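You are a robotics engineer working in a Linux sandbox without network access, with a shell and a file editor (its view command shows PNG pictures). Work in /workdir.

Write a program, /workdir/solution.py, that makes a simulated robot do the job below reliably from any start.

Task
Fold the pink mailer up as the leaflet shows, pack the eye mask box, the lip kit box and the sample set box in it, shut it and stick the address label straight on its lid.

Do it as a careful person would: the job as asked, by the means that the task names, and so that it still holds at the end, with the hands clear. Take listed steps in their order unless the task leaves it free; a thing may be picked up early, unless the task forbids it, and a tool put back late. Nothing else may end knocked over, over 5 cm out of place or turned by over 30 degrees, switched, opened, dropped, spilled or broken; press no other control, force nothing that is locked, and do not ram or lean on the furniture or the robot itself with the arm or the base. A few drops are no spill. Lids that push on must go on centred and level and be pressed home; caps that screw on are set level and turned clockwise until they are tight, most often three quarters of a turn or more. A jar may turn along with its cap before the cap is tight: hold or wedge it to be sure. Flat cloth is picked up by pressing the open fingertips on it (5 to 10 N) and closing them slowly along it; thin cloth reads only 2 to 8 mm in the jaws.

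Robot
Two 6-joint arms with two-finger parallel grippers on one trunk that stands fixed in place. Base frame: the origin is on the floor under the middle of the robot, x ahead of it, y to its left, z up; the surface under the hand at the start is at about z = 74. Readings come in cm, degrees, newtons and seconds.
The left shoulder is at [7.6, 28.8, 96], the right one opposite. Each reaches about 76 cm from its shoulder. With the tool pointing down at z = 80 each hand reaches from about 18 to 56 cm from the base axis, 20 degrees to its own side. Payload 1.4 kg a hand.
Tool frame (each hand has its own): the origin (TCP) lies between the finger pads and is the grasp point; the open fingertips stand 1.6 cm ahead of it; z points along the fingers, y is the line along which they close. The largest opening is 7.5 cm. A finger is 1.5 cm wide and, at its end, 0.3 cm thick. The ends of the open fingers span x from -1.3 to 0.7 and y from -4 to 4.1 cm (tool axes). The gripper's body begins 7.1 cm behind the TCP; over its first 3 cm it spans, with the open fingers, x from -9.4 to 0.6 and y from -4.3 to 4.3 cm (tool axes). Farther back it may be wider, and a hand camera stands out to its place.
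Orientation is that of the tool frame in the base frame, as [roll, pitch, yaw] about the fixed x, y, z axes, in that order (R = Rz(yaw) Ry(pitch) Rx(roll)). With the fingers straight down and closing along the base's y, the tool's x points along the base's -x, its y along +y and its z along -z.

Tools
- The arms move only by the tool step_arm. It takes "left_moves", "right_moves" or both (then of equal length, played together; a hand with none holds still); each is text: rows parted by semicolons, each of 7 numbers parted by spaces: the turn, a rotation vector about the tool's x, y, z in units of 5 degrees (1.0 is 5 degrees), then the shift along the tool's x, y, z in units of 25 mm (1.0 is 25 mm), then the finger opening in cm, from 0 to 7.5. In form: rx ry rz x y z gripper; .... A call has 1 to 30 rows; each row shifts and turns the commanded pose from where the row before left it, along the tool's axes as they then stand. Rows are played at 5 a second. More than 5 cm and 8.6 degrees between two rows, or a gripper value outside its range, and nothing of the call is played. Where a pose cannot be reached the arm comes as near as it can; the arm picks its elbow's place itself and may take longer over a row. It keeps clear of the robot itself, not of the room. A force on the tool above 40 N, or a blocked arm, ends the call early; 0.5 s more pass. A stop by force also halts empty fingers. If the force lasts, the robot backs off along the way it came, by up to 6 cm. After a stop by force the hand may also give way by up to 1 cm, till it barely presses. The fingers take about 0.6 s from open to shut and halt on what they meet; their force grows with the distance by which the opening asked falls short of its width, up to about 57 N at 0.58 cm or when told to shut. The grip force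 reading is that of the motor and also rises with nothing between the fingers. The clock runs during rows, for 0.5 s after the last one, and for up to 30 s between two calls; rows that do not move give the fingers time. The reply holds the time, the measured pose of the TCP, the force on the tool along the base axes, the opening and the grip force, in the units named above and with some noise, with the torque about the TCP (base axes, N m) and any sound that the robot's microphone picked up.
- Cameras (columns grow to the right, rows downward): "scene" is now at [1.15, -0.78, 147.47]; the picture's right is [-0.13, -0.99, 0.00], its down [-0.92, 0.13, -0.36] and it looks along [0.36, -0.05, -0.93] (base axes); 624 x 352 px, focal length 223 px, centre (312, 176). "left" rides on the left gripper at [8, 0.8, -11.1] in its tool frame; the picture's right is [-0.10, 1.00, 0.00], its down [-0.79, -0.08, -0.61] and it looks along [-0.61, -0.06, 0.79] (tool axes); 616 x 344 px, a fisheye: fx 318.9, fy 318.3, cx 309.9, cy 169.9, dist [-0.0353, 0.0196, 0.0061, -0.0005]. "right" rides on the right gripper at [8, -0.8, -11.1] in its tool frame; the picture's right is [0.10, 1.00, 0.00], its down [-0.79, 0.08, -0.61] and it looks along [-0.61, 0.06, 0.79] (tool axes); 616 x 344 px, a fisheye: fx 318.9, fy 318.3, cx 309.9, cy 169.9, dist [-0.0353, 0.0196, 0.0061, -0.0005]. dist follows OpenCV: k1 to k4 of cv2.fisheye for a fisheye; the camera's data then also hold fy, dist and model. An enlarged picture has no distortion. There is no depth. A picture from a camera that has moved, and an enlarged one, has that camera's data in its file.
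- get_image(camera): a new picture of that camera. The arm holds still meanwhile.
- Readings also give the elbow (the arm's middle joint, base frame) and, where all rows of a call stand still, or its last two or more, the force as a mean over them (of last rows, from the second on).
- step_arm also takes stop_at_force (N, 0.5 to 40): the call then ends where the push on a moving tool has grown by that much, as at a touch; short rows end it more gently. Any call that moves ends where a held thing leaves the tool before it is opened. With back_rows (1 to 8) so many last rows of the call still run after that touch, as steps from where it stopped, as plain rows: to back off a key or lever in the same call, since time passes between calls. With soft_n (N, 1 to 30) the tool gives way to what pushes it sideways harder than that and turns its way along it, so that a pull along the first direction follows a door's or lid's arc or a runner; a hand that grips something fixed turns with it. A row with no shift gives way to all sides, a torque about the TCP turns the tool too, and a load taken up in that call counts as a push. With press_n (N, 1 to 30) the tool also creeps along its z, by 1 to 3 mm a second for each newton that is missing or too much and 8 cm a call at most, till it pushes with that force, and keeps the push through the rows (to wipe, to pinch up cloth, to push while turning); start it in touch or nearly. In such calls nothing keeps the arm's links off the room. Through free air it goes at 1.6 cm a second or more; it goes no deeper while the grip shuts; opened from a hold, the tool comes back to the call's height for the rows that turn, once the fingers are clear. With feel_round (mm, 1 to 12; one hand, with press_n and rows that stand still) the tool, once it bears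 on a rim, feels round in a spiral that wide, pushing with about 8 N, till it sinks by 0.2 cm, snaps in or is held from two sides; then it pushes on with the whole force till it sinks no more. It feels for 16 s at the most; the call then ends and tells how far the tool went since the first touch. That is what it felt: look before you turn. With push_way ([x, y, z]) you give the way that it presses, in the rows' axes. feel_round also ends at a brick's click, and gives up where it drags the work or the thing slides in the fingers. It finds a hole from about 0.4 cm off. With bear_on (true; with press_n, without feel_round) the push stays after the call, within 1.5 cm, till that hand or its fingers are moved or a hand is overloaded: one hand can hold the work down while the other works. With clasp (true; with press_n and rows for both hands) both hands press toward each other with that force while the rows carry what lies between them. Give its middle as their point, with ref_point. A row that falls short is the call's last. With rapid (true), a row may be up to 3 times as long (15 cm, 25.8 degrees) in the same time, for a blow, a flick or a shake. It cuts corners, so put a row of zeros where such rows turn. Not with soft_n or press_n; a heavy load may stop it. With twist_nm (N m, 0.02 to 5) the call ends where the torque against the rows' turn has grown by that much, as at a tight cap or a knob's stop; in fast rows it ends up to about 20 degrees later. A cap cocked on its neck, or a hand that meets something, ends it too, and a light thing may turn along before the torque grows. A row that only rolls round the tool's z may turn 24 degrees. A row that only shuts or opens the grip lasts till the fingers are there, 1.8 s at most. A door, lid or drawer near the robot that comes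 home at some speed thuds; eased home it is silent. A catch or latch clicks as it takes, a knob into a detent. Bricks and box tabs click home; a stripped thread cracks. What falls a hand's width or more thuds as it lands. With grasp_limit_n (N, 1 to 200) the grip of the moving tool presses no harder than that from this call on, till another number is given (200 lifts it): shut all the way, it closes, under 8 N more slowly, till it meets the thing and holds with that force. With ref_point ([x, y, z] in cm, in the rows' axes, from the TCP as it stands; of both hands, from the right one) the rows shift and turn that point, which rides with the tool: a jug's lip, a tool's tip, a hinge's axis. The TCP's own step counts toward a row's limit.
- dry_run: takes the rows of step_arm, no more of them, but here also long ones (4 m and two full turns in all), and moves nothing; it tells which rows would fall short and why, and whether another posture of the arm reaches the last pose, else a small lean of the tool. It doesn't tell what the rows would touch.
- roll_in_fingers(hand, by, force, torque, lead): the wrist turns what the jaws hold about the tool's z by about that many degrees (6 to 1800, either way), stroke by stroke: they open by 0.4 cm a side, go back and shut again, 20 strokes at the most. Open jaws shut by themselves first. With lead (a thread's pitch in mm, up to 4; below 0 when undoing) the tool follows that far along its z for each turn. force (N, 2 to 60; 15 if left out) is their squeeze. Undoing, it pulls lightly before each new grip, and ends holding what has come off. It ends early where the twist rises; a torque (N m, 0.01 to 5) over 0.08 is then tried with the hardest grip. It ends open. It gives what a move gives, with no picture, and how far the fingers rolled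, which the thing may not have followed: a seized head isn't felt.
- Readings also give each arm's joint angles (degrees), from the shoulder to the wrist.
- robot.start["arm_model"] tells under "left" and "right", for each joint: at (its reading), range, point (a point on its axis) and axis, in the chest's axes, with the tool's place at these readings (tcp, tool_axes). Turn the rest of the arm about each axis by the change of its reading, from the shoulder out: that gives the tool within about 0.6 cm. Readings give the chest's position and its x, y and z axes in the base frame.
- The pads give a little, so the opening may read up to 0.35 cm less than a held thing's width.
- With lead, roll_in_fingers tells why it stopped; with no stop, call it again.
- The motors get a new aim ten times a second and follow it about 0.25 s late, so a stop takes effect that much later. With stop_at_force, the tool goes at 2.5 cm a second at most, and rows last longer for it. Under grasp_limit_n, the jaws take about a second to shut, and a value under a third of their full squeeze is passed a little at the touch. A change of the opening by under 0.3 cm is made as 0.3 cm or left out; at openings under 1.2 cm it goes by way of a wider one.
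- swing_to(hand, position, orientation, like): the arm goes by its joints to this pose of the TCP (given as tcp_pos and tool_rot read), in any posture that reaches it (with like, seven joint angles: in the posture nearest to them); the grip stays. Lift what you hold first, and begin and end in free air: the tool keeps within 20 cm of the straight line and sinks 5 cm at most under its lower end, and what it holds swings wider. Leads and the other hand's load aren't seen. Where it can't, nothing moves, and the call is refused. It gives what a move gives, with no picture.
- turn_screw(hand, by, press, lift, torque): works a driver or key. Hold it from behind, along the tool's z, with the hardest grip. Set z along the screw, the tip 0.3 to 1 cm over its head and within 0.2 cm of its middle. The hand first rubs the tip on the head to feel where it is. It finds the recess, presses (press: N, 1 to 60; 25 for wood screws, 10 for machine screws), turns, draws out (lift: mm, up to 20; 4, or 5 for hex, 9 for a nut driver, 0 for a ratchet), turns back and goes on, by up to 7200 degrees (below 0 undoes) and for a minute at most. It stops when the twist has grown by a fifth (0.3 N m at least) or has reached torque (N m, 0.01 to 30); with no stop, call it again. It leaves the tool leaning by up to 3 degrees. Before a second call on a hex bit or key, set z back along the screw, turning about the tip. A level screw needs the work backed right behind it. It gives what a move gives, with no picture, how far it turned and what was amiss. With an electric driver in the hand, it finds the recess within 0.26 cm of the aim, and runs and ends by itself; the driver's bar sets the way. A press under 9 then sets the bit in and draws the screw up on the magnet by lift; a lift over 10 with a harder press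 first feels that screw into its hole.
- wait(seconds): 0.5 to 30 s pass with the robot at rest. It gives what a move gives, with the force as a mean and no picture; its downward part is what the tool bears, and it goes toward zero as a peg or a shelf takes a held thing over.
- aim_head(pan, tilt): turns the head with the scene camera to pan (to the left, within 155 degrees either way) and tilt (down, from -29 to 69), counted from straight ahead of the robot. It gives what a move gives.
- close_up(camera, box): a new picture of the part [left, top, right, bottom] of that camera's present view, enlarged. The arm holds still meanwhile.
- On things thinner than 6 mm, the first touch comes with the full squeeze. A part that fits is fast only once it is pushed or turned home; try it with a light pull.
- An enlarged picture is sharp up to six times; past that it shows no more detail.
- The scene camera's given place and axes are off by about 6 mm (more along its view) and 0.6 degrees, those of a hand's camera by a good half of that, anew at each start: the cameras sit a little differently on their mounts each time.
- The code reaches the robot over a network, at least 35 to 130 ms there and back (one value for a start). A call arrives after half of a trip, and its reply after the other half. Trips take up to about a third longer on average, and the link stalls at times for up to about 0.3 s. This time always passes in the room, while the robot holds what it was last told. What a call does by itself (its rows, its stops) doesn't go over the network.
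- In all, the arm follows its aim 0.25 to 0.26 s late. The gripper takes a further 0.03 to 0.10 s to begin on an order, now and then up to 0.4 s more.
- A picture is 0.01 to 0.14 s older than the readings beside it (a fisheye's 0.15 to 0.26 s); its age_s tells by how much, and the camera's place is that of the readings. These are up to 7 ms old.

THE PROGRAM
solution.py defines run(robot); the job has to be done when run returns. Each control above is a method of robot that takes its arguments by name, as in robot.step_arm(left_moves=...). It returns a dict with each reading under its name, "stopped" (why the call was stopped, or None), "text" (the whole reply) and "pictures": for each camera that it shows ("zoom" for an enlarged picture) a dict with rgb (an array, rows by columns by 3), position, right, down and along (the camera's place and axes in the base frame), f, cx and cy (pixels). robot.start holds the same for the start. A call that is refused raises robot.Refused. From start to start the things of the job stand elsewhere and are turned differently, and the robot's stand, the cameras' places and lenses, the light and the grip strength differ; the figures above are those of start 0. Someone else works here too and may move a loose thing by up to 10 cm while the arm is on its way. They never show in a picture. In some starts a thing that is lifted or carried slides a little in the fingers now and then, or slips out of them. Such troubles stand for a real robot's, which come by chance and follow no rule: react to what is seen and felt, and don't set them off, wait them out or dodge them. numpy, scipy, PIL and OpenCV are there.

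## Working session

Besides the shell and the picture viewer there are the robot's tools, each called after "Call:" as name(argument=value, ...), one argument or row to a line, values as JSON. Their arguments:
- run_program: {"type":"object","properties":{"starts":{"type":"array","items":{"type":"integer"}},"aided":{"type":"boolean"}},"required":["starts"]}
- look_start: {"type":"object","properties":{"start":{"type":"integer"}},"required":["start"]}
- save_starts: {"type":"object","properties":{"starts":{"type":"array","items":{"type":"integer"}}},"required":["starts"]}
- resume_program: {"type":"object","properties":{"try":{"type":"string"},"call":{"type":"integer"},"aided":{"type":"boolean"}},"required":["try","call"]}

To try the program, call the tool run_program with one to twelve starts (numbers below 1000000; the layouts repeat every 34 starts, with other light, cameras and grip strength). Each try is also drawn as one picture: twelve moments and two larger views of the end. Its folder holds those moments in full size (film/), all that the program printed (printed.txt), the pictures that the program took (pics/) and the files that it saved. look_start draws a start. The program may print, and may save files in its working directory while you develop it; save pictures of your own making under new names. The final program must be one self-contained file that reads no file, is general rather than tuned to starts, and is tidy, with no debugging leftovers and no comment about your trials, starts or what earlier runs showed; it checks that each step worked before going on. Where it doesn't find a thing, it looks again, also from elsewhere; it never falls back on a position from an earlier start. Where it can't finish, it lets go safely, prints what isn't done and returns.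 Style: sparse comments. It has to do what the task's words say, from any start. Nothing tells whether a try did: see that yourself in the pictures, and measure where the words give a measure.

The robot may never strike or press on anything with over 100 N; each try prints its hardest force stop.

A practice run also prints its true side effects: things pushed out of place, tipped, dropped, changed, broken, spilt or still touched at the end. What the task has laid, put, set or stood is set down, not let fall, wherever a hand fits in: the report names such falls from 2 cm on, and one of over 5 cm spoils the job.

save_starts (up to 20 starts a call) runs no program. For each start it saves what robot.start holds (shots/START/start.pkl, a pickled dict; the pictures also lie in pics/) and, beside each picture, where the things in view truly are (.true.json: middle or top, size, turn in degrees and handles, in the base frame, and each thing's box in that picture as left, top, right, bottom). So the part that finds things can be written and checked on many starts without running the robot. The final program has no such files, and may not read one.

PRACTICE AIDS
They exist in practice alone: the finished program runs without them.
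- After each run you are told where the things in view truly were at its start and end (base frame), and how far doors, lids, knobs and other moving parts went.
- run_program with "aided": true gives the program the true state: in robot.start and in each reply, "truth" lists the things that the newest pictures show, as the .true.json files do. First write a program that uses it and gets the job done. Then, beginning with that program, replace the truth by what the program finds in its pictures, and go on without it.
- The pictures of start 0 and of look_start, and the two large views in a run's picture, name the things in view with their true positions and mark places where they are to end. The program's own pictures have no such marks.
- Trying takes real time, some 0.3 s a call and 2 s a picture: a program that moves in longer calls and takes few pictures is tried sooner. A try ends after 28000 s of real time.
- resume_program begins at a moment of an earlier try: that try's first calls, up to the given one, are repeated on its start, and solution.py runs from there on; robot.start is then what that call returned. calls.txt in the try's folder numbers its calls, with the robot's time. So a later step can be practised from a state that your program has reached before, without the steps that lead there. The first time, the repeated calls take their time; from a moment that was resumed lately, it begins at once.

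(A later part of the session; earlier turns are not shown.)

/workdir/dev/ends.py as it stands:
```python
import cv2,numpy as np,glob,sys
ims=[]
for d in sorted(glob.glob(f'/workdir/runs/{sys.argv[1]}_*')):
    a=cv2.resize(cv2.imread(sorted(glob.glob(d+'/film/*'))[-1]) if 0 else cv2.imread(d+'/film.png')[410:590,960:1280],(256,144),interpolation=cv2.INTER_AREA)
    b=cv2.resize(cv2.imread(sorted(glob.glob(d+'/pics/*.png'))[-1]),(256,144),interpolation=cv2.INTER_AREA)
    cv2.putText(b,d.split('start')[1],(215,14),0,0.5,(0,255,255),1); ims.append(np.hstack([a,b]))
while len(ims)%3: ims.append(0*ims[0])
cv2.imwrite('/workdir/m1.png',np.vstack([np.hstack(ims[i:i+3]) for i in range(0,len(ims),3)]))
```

Call:
run_program(
  starts=[252,253,254,255,256,257,258,259,260,261,262],
)

```text
start 252: the program ran to its end; ended at 645 s after 298 calls; force stops 0; side effects: none; picture: runs/146_start252/film.png
truly, at the start (base frame, cm): pink mailer middle [36.2, 5.7, 74.1], turned -109.0 degrees; eye mask box middle [32.4, -28.8, 74.8], turned -92.0 degrees; pink mailer inside top [36.6, 5.6, 74.3], turned -109.0 degrees; lip kit box middle [55.9, -35.5, 74.8], turned -119.0 degrees; sample set box middle [47.4, -22.1, 74.8], turned 94.0 degrees; address label middle [45.2, 46.8, 81.5], turned -76.0 degrees; pink mailer front wall middle [27.7, 8.7, 74.1], turned to 0.0 degrees (shut 90.0, open 0.0); pink mailer left front ear middle [31.6, 19.7, 74.1], turned to -0.0 degrees (shut 90.0, open 0.0); pink mailer left outer wall middle [40.3, 17.5, 74.1], turned to -0.0 degrees (shut 90.0, open 0.0); pink mailer back wall middle [44.7, 2.7, 74.1], turned to -0.0 degrees (shut 90.0, open 0.0); pink mailer right front ear middle [23.9, -2.3, 74.1], turned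 to -0.0 degrees (shut 90.0, open 0.0); pink mailer right outer wall middle [32.0, -6.1, 74.1], turned to -0.0 degrees (shut 90.0, open 0.0); pink mailer left wall top middle [41.5, 20.8, 74.1], turned to 0.0 degrees (shut 90.0, open 0.0); pink mailer left back ear middle [48.5, 13.7, 74.1], turned to 0.0 degrees (shut 90.0, open 0.0); pink mailer right wall top middle [30.9, -9.3, 74.1], turned to 0.0 degrees (shut 90.0, open 0.0); pink mailer right back ear middle [40.7, -8.2, 74.1], turned to 0.0 degrees (shut 90.0, open 0.0)
truly, at the end (base frame, cm): pink mailer middle [43.8, 6.5, 74.1], turned -81.0 degrees; address label middle [44.3, 4.6, 80.4], turned -80.0 degrees; label feeder middle [48.7, 47.6, 77.7], turned -76.0 degrees; pink mailer left wall top middle [42.5, 15.4, 80.5], turned to 83.2 degrees (shut 90.0, open 0.0); pink mailer left front ear middle [39.2, 14.9, 77.2], turned to 89.6 degrees (shut 90.0, open 0.0); pink mailer left outer wall middle [42.4, 15.8, 77.3], turned to 89.6 degrees (shut 90.0, open 0.0); pink mailer left inner wall middle [42.5, 15.1, 77.4], turned to 96.1 degrees (shut 90.0, open 0.0); pink mailer left lid wing middle [42.8, 14.1, 77.9], turned to 103.1 degrees (shut 90.0, open 0.0)
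truly, parts that move: pink mailer front wall turns from 90 (shut) to 0 (open) degrees: 0 at the start, 0 to 89.5 on the way, 89.4 at the end; pink mailer left front ear turns from 90 (shut) to 0 (open) degrees: -0 at the start, -0 to 168.2 on the way, 89.6 at the end; pink mailer left outer wall turns from 90 (shut) to 0 (open) degrees: -0 at the start, -0 to 90.6 on the way, 89.6 at the end; pink mailer back wall turns from 90 (shut) to 0 (open) degrees: -0 at the start, -1.3 to 136.9 on the way, 91 at the end; pink mailer right front ear turns from 90 (shut) to 0 (open) degrees: -0 at the start, -0 to 172 on the way, 89.5 at the end; pink mailer right outer wall turns from 90 (shut) to 0 (open) degrees: -0 at the start, -1.3 to 90.5 on the way, 89.6 at the end; pink mailer left wall top turns from 90 (shut) to 0 (open) degrees: 0 at the start, 0 to 98.1 on the way, 83.2 at the end; pink mailer left back ear turns from 90 (shut) to 0 (open) degrees: 0 at the start, -1.2 to 163.4 on the way, 89.5 at the end
The mailer is folded, packed, shut and labelled.

start 253: the program ran to its end; ended at 637 s after 301 calls; force stops 0; side effects: none; picture: runs/146_start253/film.png
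truly, at the start (base frame, cm): pink mailer middle [35.6, 5.3, 74.1], turned -76.0 degrees; eye mask box middle [36.7, -26.2, 74.8], turned -53.0 degrees; pink mailer inside top [36.0, 5.4, 74.3], turned -76.0 degrees; lip kit box middle [51.4, -26.2, 74.8], turned 109.0 degrees; sample set box middle [55.5, -15.7, 74.8], turned 99.0 degrees; address label middle [33.4, 37.5, 81.5], turned -75.0 degrees; pink mailer left outer wall middle [32.7, 17.5, 74.1], turned to -0.0 degrees (shut 90.0, open 0.0); pink mailer front wall middle [26.9, 3.2, 74.1], turned to 0.0 degrees (shut 90.0, open 0.0); pink mailer left front ear middle [24.2, 14.5, 74.1], turned to -0.0 degrees (shut 90.0, open 0.0); pink mailer left wall top middle [31.8, 20.8, 74.1], turned to 0.0 degrees (shut 90.0, open 0.0); pink mailer back wall middle [44.4, 7.5, 74.1], turned to -0.0 degrees (shut 90.0, open 0.0); pink mailer left back ear middle [41.5, 18.7, 74.1], turned to 0.0 degrees (shut 90.0, open 0.0); pink mailer left inner wall middle [31.0, 24.2, 74.1], turned to 0.0 degrees (shut 90.0, open 0.0); pink mailer right outer wall middle [38.6, -6.8, 74.1], turned to -0.0 degrees (shut 90.0, open 0.0); pink mailer right front ear middle [29.7, -8.1, 74.1], turned to -0.0 degrees (shut 90.0, open 0.0); pink mailer right back ear middle [47.1, -3.9, 74.1], turned to 0.0 degrees (shut 90.0, open 0.0)
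truly, at the end (base frame, cm): pink mailer middle [43.1, 6.0, 74.1], turned -82.0 degrees; address label middle [43.5, 4.1, 80.4], turned -82.0 degrees; label feeder middle [36.8, 38.4, 77.7], turned -75.0 degrees; pink mailer left wall top middle [41.8, 14.9, 80.5], turned to 81.6 degrees (shut 90.0, open 0.0); pink mailer left outer wall middle [41.8, 15.2, 77.3], turned to 89.6 degrees (shut 90.0, open 0.0); pink mailer left inner wall middle [41.9, 14.5, 77.5], turned to 97.7 degrees (shut 90.0, open 0.0); pink mailer left lid wing middle [42.1, 13.6, 77.9], turned to 103.1 degrees (shut 90.0, open 0.0); mailer leaflet middle [65.0, 45.2, 87.3], turned -90.0 degrees
truly, parts that move: pink mailer left outer wall turns from 90 (shut) to 0 (open) degrees: -0 at the start, -0 to 90.6 on the way, 89.6 at the end; pink mailer front wall turns from 90 (shut) to 0 (open) degrees: 0 at the start, 0 to 89.8 on the way, 89.4 at the end; pink mailer left front ear turns from 90 (shut) to 0 (open) degrees: -0 at the start, -0 to 168.1 on the way, 89.6 at the end; pink mailer left wall top turns from 90 (shut) to 0 (open) degrees: 0 at the start, 0 to 98.2 on the way, 81.6 at the end; pink mailer back wall turns from 90 (shut) to 0 (open) degrees: -0 at the start, -0.7 to 137.6 on the way, 90.9 at the end; pink mailer left back ear turns from 90 (shut) to 0 (open) degrees: 0 at the start, -1.1 to 162.8 on the way, 89.5 at the end; pink mailer left inner wall turns from 90 (shut) to 0 (open) degrees: 0 at the start, 0 to 108 on the way, 97.7 at the end; pink mailer right outer wall turns from 90 (shut) to 0 (open) degrees: -0 at the start, -1.9 to 90.4 on the way, 89.6 at the end
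The mailer is folded, packed, shut and labelled.

start 254: the program ran to its end; ended at 649 s after 306 calls; force stops 0; side effects: none; picture: runs/146_start254/film.png
truly, at the start (base frame, cm): pink mailer middle [38.5, 1.8, 74.1], turned -108.0 degrees; eye mask box middle [42.0, -28.5, 74.8], turned 6.0 degrees; pink mailer inside top [38.8, 1.6, 74.3], turned -108.0 degrees; lip kit box middle [43.9, -38.6, 74.8], turned -135.0 degrees; sample set box middle [62.3, -21.2, 74.8], turned -142.0 degrees; address label middle [33.3, 36.9, 81.5], turned -114.0 degrees; pink mailer front wall middle [29.9, 4.6, 74.1], turned to 0.0 degrees (shut 90.0, open 0.0); pink mailer left front ear middle [33.7, 15.6, 74.1], turned to -0.0 degrees (shut 90.0, open 0.0); pink mailer left outer wall middle [42.4, 13.6, 74.1], turned to -0.0 degrees (shut 90.0, open 0.0); pink mailer right inner wall middle [32.3, -16.7, 74.1], turned to 0.0 degrees (shut 90.0, open 0.0); pink mailer right wall top middle [33.4, -13.4, 74.1], turned to 0.0 degrees (shut 90.0, open 0.0); pink mailer left wall top middle [43.5, 16.9, 74.1], turned to 0.0 degrees (shut 90.0, open 0.0); pink mailer right front ear middle [26.3, -6.5, 74.1], turned to -0.0 degrees (shut 90.0, open 0.0); pink mailer right outer wall middle [34.5, -10.1, 74.1], turned to -0.0 degrees (shut 90.0, open 0.0); pink mailer left inner wall middle [44.6, 20.2, 74.1], turned to 0.0 degrees (shut 90.0, open 0.0); pink mailer back wall middle [47.1, -1.1, 74.1], turned to -0.0 degrees (shut 90.0, open 0.0)
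truly, at the end (base frame, cm): pink mailer middle [47.4, 0.3, 74.1], turned -98.0 degrees; address label middle [46.9, -1.6, 80.4], turned -98.0 degrees; label feeder middle [36.6, 35.5, 77.7], turned -114.0 degrees; pink mailer right wall top middle [46.2, -8.7, 80.5], turned to 80.6 degrees (shut 90.0, open 0.0)
truly, parts that move: pink mailer front wall turns from 90 (shut) to 0 (open) degrees: 0 at the start, 0 to 89.8 on the way, 89.4 at the end; pink mailer left front ear turns from 90 (shut) to 0 (open) degrees: -0 at the start, -0 to 155.2 on the way, 89.5 at the end; pink mailer left outer wall turns from 90 (shut) to 0 (open) degrees: -0 at the start, -0 to 90.5 on the way, 89.6 at the end; pink mailer right inner wall turns from 90 (shut) to 0 (open) degrees: 0 at the start, 0 to 109.9 on the way, 98.7 at the end; pink mailer right wall top turns from 90 (shut) to 0 (open) degrees: 0 at the start, 0 to 98.1 on the way, 80.6 at the end; pink mailer left wall top turns from 90 (shut) to 0 (open) degrees: 0 at the start, 0 to 98.5 on the way, 85.4 at the end; pink mailer right front ear turns from 90 (shut) to 0 (open) degrees: -0 at the start, -0 to 172 on the way, 89.5 at the end; pink mailer right outer wall turns from 90 (shut) to 0 (open) degrees: -0 at the start, -4.4 to 90.5 on the way, 89.6 at the end
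The mailer is folded, packed, shut and labelled.

start 255: the program ran to its end; ended at 669 s after 316 calls; force stops 0; side effects: none; picture: runs/146_start255/film.png
truly, at the start (base frame, cm): pink mailer middle [41.2, 6.6, 74.1], turned -66.0 degrees; eye mask box middle [37.4, -18.9, 74.8], turned 92.0 degrees; pink mailer inside top [41.6, 6.7, 74.3], turned -66.0 degrees; lip kit box middle [61.9, -13.1, 74.8], turned -64.0 degrees; sample set box middle [59.2, -24.2, 74.8], turned 10.0 degrees; address label middle [39.7, 45.8, 81.5], turned -56.0 degrees; pink mailer left front ear middle [28.4, 13.6, 74.1], turned to -0.0 degrees (shut 90.0, open 0.0); pink mailer right front ear middle [37.7, -7.6, 74.1], turned to -0.0 degrees (shut 90.0, open 0.0); pink mailer left outer wall middle [36.2, 18.0, 74.1], turned to -0.0 degrees (shut 90.0, open 0.0); pink mailer left wall top middle [34.8, 21.2, 74.1], turned to 0.0 degrees (shut 90.0, open 0.0); pink mailer front wall middle [33.0, 3.0, 74.1], turned to 0.0 degrees (shut 90.0, open 0.0); pink mailer left inner wall middle [33.4, 24.4, 74.1], turned to 0.0 degrees (shut 90.0, open 0.0); pink mailer right outer wall middle [46.2, -4.9, 74.1], turned to -0.0 degrees (shut 90.0, open 0.0); pink mailer right wall top middle [47.6, -8.1, 74.1], turned to 0.0 degrees (shut 90.0, open 0.0); pink mailer left back ear middle [44.7, 20.8, 74.1], turned to 0.0 degrees (shut 90.0, open 0.0); pink mailer right inner wall middle [49.0, -11.2, 74.1], turned to 0.0 degrees (shut 90.0, open 0.0)
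truly, at the end (base frame, cm): pink mailer middle [42.1, 6.1, 74.1], turned -82.0 degrees; address label middle [42.4, 4.4, 80.4], turned -83.0 degrees; label feeder middle [42.7, 47.8, 77.7], turned -56.0 degrees; pink mailer left wall top middle [40.9, 15.1, 80.5], turned to 83.4 degrees (shut 90.0, open 0.0); pink mailer left front ear middle [37.6, 14.6, 77.2], turned to 89.5 degrees (shut 90.0, open 0.0); pink mailer left outer wall middle [40.9, 15.4, 77.3], turned to 89.6 degrees (shut 90.0, open 0.0); pink mailer left inner wall middle [41.0, 14.7, 77.4], turned to 95.9 degrees (shut 90.0, open 0.0); pink mailer left lid wing middle [41.2, 13.8, 77.9], turned to 103.1 degrees (shut 90.0, open 0.0)
truly, parts that move: pink mailer left front ear turns from 90 (shut) to 0 (open) degrees: -0 at the start, -0 to 165.4 on the way, 89.5 at the end; pink mailer right front ear turns from 90 (shut) to 0 (open) degrees: -0 at the start, -0 to 172 on the way, 89.5 at the end; pink mailer left outer wall turns from 90 (shut) to 0 (open) degrees: -0 at the start, -0 to 90.4 on the way, 89.6 at the end; pink mailer left wall top turns from 90 (shut) to 0 (open) degrees: 0 at the start, 0 to 99.2 on the way, 83.4 at the end; pink mailer front wall turns from 90 (shut) to 0 (open) degrees: 0 at the start, 0 to 89.5 on the way, 89.4 at the end; pink mailer left inner wall turns from 90 (shut) to 0 (open) degrees: 0 at the start, 0 to 110.4 on the way, 95.9 at the end; pink mailer right outer wall turns from 90 (shut) to 0 (open) degrees: -0 at the start, -1.8 to 90.4 on the way, 89.6 at the end; pink mailer right wall top turns from 90 (shut) to 0 (open) degrees: 0 at the start, 0 to 99.3 on the way, 81.2 at the end
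The mailer is folded, packed, shut and labelled.

start 256: the program ran to its end; ended at 610 s after 285 calls; force stops 0; side effects: none; picture: runs/146_start256/film.png
truly, at the start (base frame, cm): pink mailer middle [34.5, -5.0, 74.1], turned -96.0 degrees; eye mask box middle [49.4, -32.0, 74.8], turned 175.0 degrees; pink mailer inside top [34.9, -5.0, 74.3], turned -96.0 degrees; lip kit box middle [35.8, -50.4, 74.8], turned 131.0 degrees; sample set box middle [28.0, -38.1, 74.8], turned 145.0 degrees; address label middle [29.2, 32.2, 81.5], turned -53.0 degrees; pink mailer front wall middle [25.5, -4.1, 74.1], turned to 0.0 degrees (shut 90.0, open 0.0); pink mailer right inner wall middle [32.6, -24.3, 74.1], turned to 0.0 degrees (shut 90.0, open 0.0); pink mailer right wall top middle [32.9, -20.9, 74.1], turned to 0.0 degrees (shut 90.0, open 0.0); pink mailer left front ear middle [26.7, 7.4, 74.1], turned to -0.0 degrees (shut 90.0, open 0.0); pink mailer right outer wall middle [33.3, -17.4, 74.1], turned to -0.0 degrees (shut 90.0, open 0.0); pink mailer right front ear middle [24.5, -15.7, 74.1], turned to -0.0 degrees (shut 90.0, open 0.0); pink mailer left outer wall middle [35.7, 7.5, 74.1], turned to -0.0 degrees (shut 90.0, open 0.0); pink mailer right back ear middle [42.2, -17.4, 74.1], turned to 0.0 degrees (shut 90.0, open 0.0); pink mailer left wall top middle [36.0, 10.9, 74.1], turned to 0.0 degrees (shut 90.0, open 0.0); pink mailer back wall middle [43.5, -5.9, 74.1], turned to -0.0 degrees (shut 90.0, open 0.0)
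truly, at the end (base frame, cm): pink mailer middle [42.8, 6.6, 74.1], turned -81.0 degrees; address label middle [42.9, 4.7, 80.4], turned -81.0 degrees; label feeder middle [32.0, 34.3, 77.7], turned -53.0 degrees; mailer leaflet middle [56.7, 35.2, 87.3], turned -77.0 degrees; pink mailer left wall top middle [41.3, 15.5, 80.5], turned to 82.5 degrees (shut 90.0, open 0.0); pink mailer left front ear middle [38.1, 15.0, 77.2], turned to 89.5 degrees (shut 90.0, open 0.0); pink mailer left outer wall middle [41.3, 15.8, 77.3], turned to 89.6 degrees (shut 90.0, open 0.0); pink mailer left inner wall middle [41.4, 15.1, 77.4], turned to 96.8 degrees (shut 90.0, open 0.0); pink mailer left lid wing middle [41.6, 14.2, 77.9], turned to 103.1 degrees (shut 90.0, open 0.0)
truly, parts that move: pink mailer front wall turns from 90 (shut) to 0 (open) degrees: 0 at the start, 0 to 89.5 on the way, 89.4 at the end; pink mailer right inner wall turns from 90 (shut) to 0 (open) degrees: 0 at the start, 0 to 103.1 on the way, 98.6 at the end; pink mailer right wall top turns from 90 (shut) to 0 (open) degrees: 0 at the start, 0 to 99.3 on the way, 80.7 at the end; pink mailer left front ear turns from 90 (shut) to 0 (open) degrees: -0 at the start, -0 to 155.9 on the way, 89.5 at the end; pink mailer right outer wall turns from 90 (shut) to 0 (open) degrees: -0 at the start, -0.6 to 90.4 on the way, 89.6 at the end; pink mailer right front ear turns from 90 (shut) to 0 (open) degrees: -0 at the start, -0 to 171.9 on the way, 89.5 at the end; pink mailer left outer wall turns from 90 (shut) to 0 (open) degrees: -0 at the start, -0 to 90.5 on the way, 89.6 at the end; pink mailer right back ear turns from 90 (shut) to 0 (open) degrees: 0 at the start, -2 to 154.4 on the way, 89.5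 at the end
The mailer is folded, packed, shut and labelled.

start 257: the program ran to its end; ended at 626 s after 284 calls; force stops 0; side effects: none; picture: runs/146_start257/film.png
truly, at the start (base frame, cm): pink mailer middle [42.2, 10.4, 74.1], turned -98.0 degrees; eye mask box middle [54.5, -14.1, 74.8], turned 94.0 degrees; pink mailer inside top [42.6, 10.3, 74.3], turned -98.0 degrees; lip kit box middle [43.0, -39.4, 74.8], turned 141.0 degrees; sample set box middle [35.2, -22.7, 74.8], turned -170.0 degrees; address label middle [39.0, 46.6, 81.5], turned -83.0 degrees; pink mailer front wall middle [33.3, 11.7, 74.1], turned to 0.0 degrees (shut 90.0, open 0.0); pink mailer right inner wall middle [39.4, -8.8, 74.1], turned to 0.0 degrees (shut 90.0, open 0.0); pink mailer left front ear middle [35.1, 23.2, 74.1], turned to -0.0 degrees (shut 90.0, open 0.0); pink mailer right wall top middle [39.9, -5.5, 74.1], turned to 0.0 degrees (shut 90.0, open 0.0); pink mailer right front ear middle [31.7, 0.2, 74.1], turned to -0.0 degrees (shut 90.0, open 0.0); pink mailer right outer wall middle [40.4, -2.0, 74.1], turned to -0.0 degrees (shut 90.0, open 0.0); pink mailer left outer wall middle [44.1, 22.7, 74.1], turned to -0.0 degrees (shut 90.0, open 0.0); pink mailer left wall top middle [44.6, 26.2, 74.1], turned to 0.0 degrees (shut 90.0, open 0.0); pink mailer right back ear middle [49.3, -2.5, 74.1], turned to 0.0 degrees (shut 90.0, open 0.0); pink mailer back wall middle [51.2, 9.0, 74.1], turned to -0.0 degrees (shut 90.0, open 0.0)
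truly, at the end (base frame, cm): pink mailer middle [43.8, 7.0, 74.1], turned -80.0 degrees; address label middle [44.1, 5.1, 80.4], turned -80.0 degrees; label feeder middle [42.5, 47.0, 77.7], turned -83.0 degrees; pink mailer left wall top middle [42.3, 15.9, 80.5], turned to 81.7 degrees (shut 90.0, open 0.0); pink mailer left outer wall middle [42.2, 16.2, 77.3], turned to 89.6 degrees (shut 90.0, open 0.0); pink mailer left inner wall middle [42.3, 15.5, 77.4], turned to 97.5 degrees (shut 90.0, open 0.0); mailer leaflet middle [61.1, 45.1, 87.3], turned -92.0 degrees; pink mailer left lid wing middle [42.6, 14.6, 77.9], turned to 103.1 degrees (shut 90.0, open 0.0)
truly, parts that move: pink mailer front wall turns from 90 (shut) to 0 (open) degrees: 0 at the start, 0 to 89.5 on the way, 89.4 at the end; pink mailer right inner wall turns from 90 (shut) to 0 (open) degrees: 0 at the start, 0 to 107.6 on the way, 98.6 at the end; pink mailer left front ear turns from 90 (shut) to 0 (open) degrees: -0 at the start, -0 to 167.7 on the way, 89.7 at the end; pink mailer right wall top turns from 90 (shut) to 0 (open) degrees: 0 at the start, 0 to 98.8 on the way, 80.6 at the end; pink mailer right front ear turns from 90 (shut) to 0 (open) degrees: -0 at the start, -0 to 172 on the way, 89.5 at the end; pink mailer right outer wall turns from 90 (shut) to 0 (open) degrees: -0 at the start, -1.9 to 90.4 on the way, 89.6 at the end; pink mailer left outer wall turns from 90 (shut) to 0 (open) degrees: -0 at the start, -0 to 90.9 on the way, 89.6 at the end; pink mailer left wall top turns from 90 (shut) to 0 (open) degrees: 0 at the start, 0 to 91.6 on the way, 81.7 at the end
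The mailer is folded, packed, shut and labelled.

start 258: the program ran to its end; ended at 620 s after 284 calls; force stops 0; side effects: none; picture: runs/146_start258/film.png
truly, at the start (base frame, cm): pink mailer middle [41.3, 9.6, 74.1], turned -104.0 degrees; eye mask box middle [49.4, -19.9, 74.8], turned -33.0 degrees; pink mailer inside top [41.7, 9.5, 74.3], turned -104.0 degrees; lip kit box middle [38.2, -42.9, 74.8], turned -147.0 degrees; sample set box middle [53.9, -28.7, 74.8], turned 179.0 degrees; address label middle [47.1, 39.1, 81.5], turned -87.0 degrees; pink mailer front wall middle [32.6, 11.8, 74.1], turned to 0.0 degrees (shut 90.0, open 0.0); pink mailer right front ear middle [29.8, 0.5, 74.1], turned to -0.0 degrees (shut 90.0, open 0.0); pink mailer left front ear middle [35.5, 23.1, 74.1], turned to -0.0 degrees (shut 90.0, open 0.0); pink mailer right outer wall middle [38.3, -2.5, 74.1], turned to -0.0 degrees (shut 90.0, open 0.0); pink mailer right wall top middle [37.4, -5.9, 74.1], turned to 0.0 degrees (shut 90.0, open 0.0); pink mailer left outer wall middle [44.3, 21.8, 74.1], turned to -0.0 degrees (shut 90.0, open 0.0); pink mailer back wall middle [50.1, 7.4, 74.1], turned to -0.0 degrees (shut 90.0, open 0.0); pink mailer right inner wall middle [36.6, -9.2, 74.1], turned to 0.0 degrees (shut 90.0, open 0.0); pink mailer left wall top middle [45.2, 25.1, 74.1], turned to 0.0 degrees (shut 90.0, open 0.0); pink mailer right back ear middle [47.1, -3.8, 74.1], turned to 0.0 degrees (shut 90.0, open 0.0)
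truly, at the end (base frame, cm): pink mailer middle [43.5, 6.2, 74.1], turned -80.0 degrees; address label middle [43.6, 4.6, 80.4], turned -81.0 degrees; label feeder middle [50.6, 39.2, 77.7], turned -87.0 degrees; pink mailer left wall top middle [42.0, 15.1, 80.5], turned to 83.5 degrees (shut 90.0, open 0.0); pink mailer left front ear middle [38.8, 14.6, 77.2], turned to 89.5 degrees (shut 90.0, open 0.0); pink mailer left outer wall middle [42.0, 15.5, 77.3], turned to 89.6 degrees (shut 90.0, open 0.0); pink mailer left inner wall middle [42.1, 14.8, 77.4], turned to 95.8 degrees (shut 90.0, open 0.0); pink mailer left lid wing middle [42.3, 13.8, 77.9], turned to 103.1 degrees (shut 90.0, open 0.0)
truly, parts that move: pink mailer front wall turns from 90 (shut) to 0 (open) degrees: 0 at the start, 0 to 89.5 on the way, 89.3 at the end; pink mailer right front ear turns from 90 (shut) to 0 (open) degrees: -0 at the start, -0 to 172 on the way, 89.5 at the end; pink mailer left front ear turns from 90 (shut) to 0 (open) degrees: -0 at the start, -0 to 156.9 on the way, 89.5 at the end; pink mailer right outer wall turns from 90 (shut) to 0 (open) degrees: -0 at the start, -1.2 to 90.4 on the way, 89.6 at the end; pink mailer right wall top turns from 90 (shut) to 0 (open) degrees: 0 at the start, 0 to 99.3 on the way, 80.6 at the end; pink mailer left outer wall turns from 90 (shut) to 0 (open) degrees: -0 at the start, -0 to 90.4 on the way, 89.6 at the end; pink mailer back wall turns from 90 (shut) to 0 (open) degrees: -0 at the start, -0.8 to 137.6 on the way, 91.1 at the end; pink mailer right inner wall turns from 90 (shut) to 0 (open) degrees: 0 at the start, 0 to 107 on the way, 98.6 at the end
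The mailer is folded, packed, shut and labelled.

start 259: the program ran to its end; ended at 647 s after 308 calls; force stops 0; side effects: none; picture: runs/146_start259/film.png
truly, at the start (base frame, cm): pink mailer middle [40.5, -7.6, 74.1], turned -91.0 degrees; eye mask box middle [44.8, -42.8, 74.8], turned -47.0 degrees; pink mailer inside top [40.9, -7.6, 74.3], turned -91.0 degrees; lip kit box middle [52.1, -28.2, 74.8], turned -44.0 degrees; sample set box middle [62.6, -27.4, 74.8], turned -10.0 degrees; address label middle [47.4, 30.6, 81.5], turned -76.0 degrees; pink mailer left front ear middle [31.9, 4.2, 74.1], turned to -0.0 degrees (shut 90.0, open 0.0); pink mailer right front ear middle [31.3, -19.0, 74.1], turned to -0.0 degrees (shut 90.0, open 0.0); pink mailer right wall top middle [40.1, -23.6, 74.1], turned to 0.0 degrees (shut 90.0, open 0.0); pink mailer right outer wall middle [40.2, -20.1, 74.1], turned to -0.0 degrees (shut 90.0, open 0.0); pink mailer right inner wall middle [40.0, -27.0, 74.1], turned to 0.0 degrees (shut 90.0, open 0.0); pink mailer front wall middle [31.5, -7.4, 74.1], turned to -0.0 degrees (shut 90.0, open 0.0); pink mailer left outer wall middle [40.8, 4.9, 74.1], turned to -0.0 degrees (shut 90.0, open 0.0); pink mailer left wall top middle [40.9, 8.4, 74.1], turned to 0.0 degrees (shut 90.0, open 0.0); pink mailer left inner wall middle [41.0, 11.8, 74.1], turned to 0.0 degrees (shut 90.0, open 0.0); pink mailer right back ear middle [49.1, -19.5, 74.1], turned to 0.0 degrees (shut 90.0, open 0.0)
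truly, at the end (base frame, cm): pink mailer middle [43.7, 6.7, 74.1], turned -82.0 degrees; address label middle [44.2, 4.7, 80.4], turned -82.0 degrees; label feeder middle [50.8, 31.5, 77.7], turned -76.0 degrees; pink mailer left wall top middle [42.4, 15.6, 80.5], turned to 84.6 degrees (shut 90.0, open 0.0); pink mailer left outer wall middle [42.4, 15.9, 77.3], turned to 89.6 degrees (shut 90.0, open 0.0); pink mailer left inner wall middle [42.5, 15.2, 77.4], turned to 94.7 degrees (shut 90.0, open 0.0); pink mailer left lid wing middle [42.7, 14.3, 77.9], turned to 103.1 degrees (shut 90.0, open 0.0)
truly, parts that move: pink mailer left front ear turns from 90 (shut) to 0 (open) degrees: -0 at the start, -0 to 147.4 on the way, 89.5 at the end; pink mailer right front ear turns from 90 (shut) to 0 (open) degrees: -0 at the start, -0 to 172 on the way, 89.5 at the end; pink mailer right wall top turns from 90 (shut) to 0 (open) degrees: 0 at the start, 0 to 99.3 on the way, 80.9 at the end; pink mailer right outer wall turns from 90 (shut) to 0 (open) degrees: -0 at the start, -2.8 to 90.4 on the way, 89.6 at the end; pink mailer right inner wall turns from 90 (shut) to 0 (open) degrees: 0 at the start, 0 to 104.8 on the way, 98.3 at the end; pink mailer front wall turns from 90 (shut) to 0 (open) degrees: -0 at the start, -0 to 90.8 on the way, 89.4 at the end; pink mailer left outer wall turns from 90 (shut) to 0 (open) degrees: -0 at the start, -0 to 90.5 on the way, 89.6 at the end; pink mailer left wall top turns from 90 (shut) to 0 (open) degrees: 0 at the start, 0 to 99 on the way, 84.6 at the end
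The mailer is folded, packed, shut and labelled.

start 260: the program ran to its end; ended at 637 s after 290 calls; force stops 0; side effects: none; picture: runs/146_start260/film.png
truly, at the start (base frame, cm): pink mailer middle [35.6, 2.3, 74.1], turned -107.0 degrees; eye mask box middle [25.6, -27.9, 74.8], turned -86.0 degrees; pink mailer inside top [36.0, 2.2, 74.3], turned -107.0 degrees; lip kit box middle [37.1, -46.8, 74.8], turned 174.0 degrees; sample set box middle [37.1, -33.9, 74.8], turned 27.0 degrees; address label middle [40.7, 33.0, 81.5], turned -60.0 degrees; pink mailer front wall middle [26.9, 4.9, 74.1], turned to 0.0 degrees (shut 90.0, open 0.0); pink mailer right front ear middle [23.7, -6.3, 74.1], turned to -0.0 degrees (shut 90.0, open 0.0); pink mailer right inner wall middle [30.0, -16.3, 74.1], turned to 0.0 degrees (shut 90.0, open 0.0); pink mailer right outer wall middle [32.0, -9.6, 74.1], turned to -0.0 degrees (shut 90.0, open 0.0); pink mailer left front ear middle [30.3, 16.0, 74.1], turned to -0.0 degrees (shut 90.0, open 0.0); pink mailer right wall top middle [31.0, -13.0, 74.1], turned to 0.0 degrees (shut 90.0, open 0.0); pink mailer right back ear middle [40.8, -11.3, 74.1], turned to 0.0 degrees (shut 90.0, open 0.0); pink mailer left outer wall middle [39.1, 14.3, 74.1], turned to -0.0 degrees (shut 90.0, open 0.0); pink mailer back wall middle [44.3, -0.2, 74.1], turned to -0.0 degrees (shut 90.0, open 0.0); pink mailer right lid wing middle [49.8, -12.9, 74.1], turned to 0.0 degrees (shut 90.0, open 0.0)
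truly, at the end (base frame, cm): pink mailer middle [44.1, 6.9, 74.1], turned -82.0 degrees; address label middle [44.3, 5.1, 80.4], turned -82.0 degrees; label feeder middle [43.7, 34.8, 77.7], turned -60.0 degrees; pink mailer left wall top middle [42.8, 15.8, 80.5], turned to 82.2 degrees (shut 90.0, open 0.0); pink mailer left outer wall middle [42.8, 16.1, 77.3], turned to 89.6 degrees (shut 90.0, open 0.0); pink mailer left inner wall middle [42.9, 15.4, 77.4], turned to 97.1 degrees (shut 90.0, open 0.0); pink mailer left lid wing middle [43.1, 14.5, 77.9], turned to 103.1 degrees (shut 90.0, open 0.0); mailer leaflet middle [63.4, 36.2, 87.3], turned -90.0 degrees
truly, parts that move: pink mailer front wall turns from 90 (shut) to 0 (open) degrees: 0 at the start, 0 to 89.7 on the way, 89.3 at the end; pink mailer right front ear turns from 90 (shut) to 0 (open) degrees: -0 at the start, -0 to 172 on the way, 89.5 at the end; pink mailer right inner wall turns from 90 (shut) to 0 (open) degrees: 0 at the start, 0 to 106.6 on the way, 99 at the end; pink mailer right outer wall turns from 90 (shut) to 0 (open) degrees: -0 at the start, -2.1 to 90.4 on the way, 89.6 at the end; pink mailer left front ear turns from 90 (shut) to 0 (open) degrees: -0 at the start, -0 to 150.7 on the way, 89.5 at the end; pink mailer right wall top turns from 90 (shut) to 0 (open) degrees: 0 at the start, 0 to 99.5 on the way, 80.3 at the end; pink mailer right back ear turns from 90 (shut) to 0 (open) degrees: 0 at the start, -0.3 to 152.2 on the way, 89.5 at the end; pink mailer left outer wall turns from 90 (shut) to 0 (open) degrees: -0 at the start, -0 to 90.4 on the way, 89.6 at the end
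The mailer is folded, packed, shut and labelled.

start 261: the program ran to its end; ended at 632 s after 287 calls; force stops 0; side effects: none; picture: runs/146_start261/film.png
truly, at the start (base frame, cm): pink mailer middle [39.8, 2.9, 74.1], turned -83.0 degrees; eye mask box middle [34.4, -30.7, 74.8], turned -110.0 degrees; pink mailer inside top [40.2, 3.0, 74.3], turned -83.0 degrees; lip kit box middle [35.4, -44.8, 74.8], turned -157.0 degrees; sample set box middle [49.5, -29.1, 74.8], turned 48.0 degrees; address label middle [29.6, 33.4, 81.5], turned -54.0 degrees; pink mailer front wall middle [30.8, 1.8, 74.1], turned to 0.0 degrees (shut 90.0, open 0.0); pink mailer left front ear middle [29.4, 13.3, 74.1], turned to -0.0 degrees (shut 90.0, open 0.0); pink mailer right front ear middle [32.4, -9.7, 74.1], turned to -0.0 degrees (shut 90.0, open 0.0); pink mailer left outer wall middle [38.2, 15.3, 74.1], turned to -0.0 degrees (shut 90.0, open 0.0); pink mailer left wall top middle [37.7, 18.8, 74.1], turned to 0.0 degrees (shut 90.0, open 0.0); pink mailer right outer wall middle [41.4, -9.5, 74.1], turned to -0.0 degrees (shut 90.0, open 0.0); pink mailer left inner wall middle [37.3, 22.2, 74.1], turned to 0.0 degrees (shut 90.0, open 0.0); pink mailer back wall middle [48.8, 4.1, 74.1], turned to -0.0 degrees (shut 90.0, open 0.0); pink mailer right wall top middle [41.8, -12.9, 74.1], turned to 0.0 degrees (shut 90.0, open 0.0); pink mailer left back ear middle [47.1, 15.6, 74.1], turned to 0.0 degrees (shut 90.0, open 0.0)
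truly, at the end (base frame, cm): pink mailer middle [43.0, 6.6, 74.1], turned -80.0 degrees; address label middle [43.5, 4.9, 80.4], turned -80.0 degrees; label feeder middle [32.5, 35.5, 77.7], turned -54.0 degrees; mailer leaflet middle [57.8, 40.2, 87.3], turned -88.0 degrees; pink mailer left wall top middle [41.5, 15.5, 80.5], turned to 81.4 degrees (shut 90.0, open 0.0); pink mailer left front ear middle [38.2, 15.0, 77.2], turned to 89.5 degrees (shut 90.0, open 0.0); pink mailer left outer wall middle [41.4, 15.9, 77.3], turned to 89.6 degrees (shut 90.0, open 0.0); pink mailer left inner wall middle [41.6, 15.2, 77.5], turned to 97.9 degrees (shut 90.0, open 0.0); pink mailer left lid wing middle [41.8, 14.2, 77.9], turned to 103.1 degrees (shut 90.0, open 0.0)
truly, parts that move: pink mailer front wall turns from 90 (shut) to 0 (open) degrees: 0 at the start, 0 to 89.5 on the way, 89.4 at the end; pink mailer left front ear turns from 90 (shut) to 0 (open) degrees: -0 at the start, -0 to 151.5 on the way, 89.5 at the end; pink mailer right front ear turns from 90 (shut) to 0 (open) degrees: -0 at the start, -0 to 172 on the way, 89.5 at the end; pink mailer left outer wall turns from 90 (shut) to 0 (open) degrees: -0 at the start, -0 to 90.4 on the way, 89.6 at the end; pink mailer left wall top turns from 90 (shut) to 0 (open) degrees: 0 at the start, 0 to 97.1 on the way, 81.4 at the end; pink mailer right outer wall turns from 90 (shut) to 0 (open) degrees: -0 at the start, -1.5 to 90.4 on the way, 89.6 at the end; pink mailer left inner wall turns from 90 (shut) to 0 (open) degrees: 0 at the start, 0 to 109.5 on the way, 97.9 at the end; pink mailer back wall turns from 90 (shut) to 0 (open) degrees: -0 at the start, -1 to 137.7 on the way, 90.8 at the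 end
The mailer is folded, packed, shut and labelled.

start 262: the program ran to its end; ended at 626 s after 287 calls; force stops 0; side effects: none; picture: runs/146_start262/film.png
truly, at the start (base frame, cm): pink mailer middle [34.4, 8.7, 74.1], turned -120.0 degrees; eye mask box middle [35.3, -23.8, 74.8], turned 118.0 degrees; pink mailer inside top [34.8, 8.5, 74.3], turned -120.0 degrees; lip kit box middle [30.0, -38.0, 74.8], turned 23.0 degrees; sample set box middle [54.1, -21.3, 74.8], turned 42.0 degrees; address label middle [34.2, 49.8, 81.5], turned -67.0 degrees; pink mailer left outer wall middle [40.6, 19.5, 74.1], turned to -0.0 degrees (shut 90.0, open 0.0); pink mailer left front ear middle [32.4, 23.2, 74.1], turned to -0.0 degrees (shut 90.0, open 0.0); pink mailer left wall top middle [42.3, 22.6, 74.1], turned to 0.0 degrees (shut 90.0, open 0.0); pink mailer front wall middle [26.6, 13.1, 74.1], turned to 0.0 degrees (shut 90.0, open 0.0); pink mailer left inner wall middle [44.0, 25.6, 74.1], turned to 0.0 degrees (shut 90.0, open 0.0); pink mailer left back ear middle [47.9, 14.4, 74.1], turned to 0.0 degrees (shut 90.0, open 0.0); pink mailer right back ear middle [36.4, -5.8, 74.1], turned to 0.0 degrees (shut 90.0, open 0.0); pink mailer right lid wing middle [44.9, -9.4, 74.1], turned to 0.0 degrees (shut 90.0, open 0.0); pink mailer back wall middle [42.3, 4.2, 74.1], turned to -0.0 degrees (shut 90.0, open 0.0); pink mailer right inner wall middle [24.8, -8.2, 74.1], turned to 0.0 degrees (shut 90.0, open 0.0)
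truly, at the end (base frame, cm): pink mailer middle [47.3, 0.4, 74.1], turned -96.0 degrees; address label middle [47.1, -1.5, 80.4], turned -96.0 degrees; label feeder middle [37.5, 51.2, 77.7], turned -67.0 degrees; mailer leaflet middle [61.0, 51.7, 87.3], turned -88.0 degrees; pink mailer right wall top middle [46.3, -8.5, 80.5], turned to 81.1 degrees (shut 90.0, open 0.0)
truly, parts that move: pink mailer left outer wall turns from 90 (shut) to 0 (open) degrees: -0 at the start, -0 to 90.6 on the way, 89.6 at the end; pink mailer left front ear turns from 90 (shut) to 0 (open) degrees: -0 at the start, -0 to 164.8 on the way, 90 at the end; pink mailer left wall top turns from 90 (shut) to 0 (open) degrees: 0 at the start, 0 to 97 on the way, 82.3 at the end; pink mailer front wall turns from 90 (shut) to 0 (open) degrees: 0 at the start, 0 to 89.5 on the way, 89.4 at the end; pink mailer left inner wall turns from 90 (shut) to 0 (open) degrees: 0 at the start, 0 to 105.1 on the way, 97 at the end; pink mailer left back ear turns from 90 (shut) to 0 (open) degrees: 0 at the start, 0 to 167.2 on the way, 89.7 at the end; pink mailer right back ear turns from 90 (shut) to 0 (open) degrees: 0 at the start, -0.4 to 155.3 on the way, 89.5 at the end; pink mailer right lid wing turns from 90 (shut) to 0 (open) degrees: 0 at the start, -21.8 to 172 on the way, 103.1 at the end
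The mailer is folded, packed, shut and labelled.
```

```bash
cd /workdir && python dev/ends.py 146 && cp m1.png m146.png
```

```text
(no output)
```

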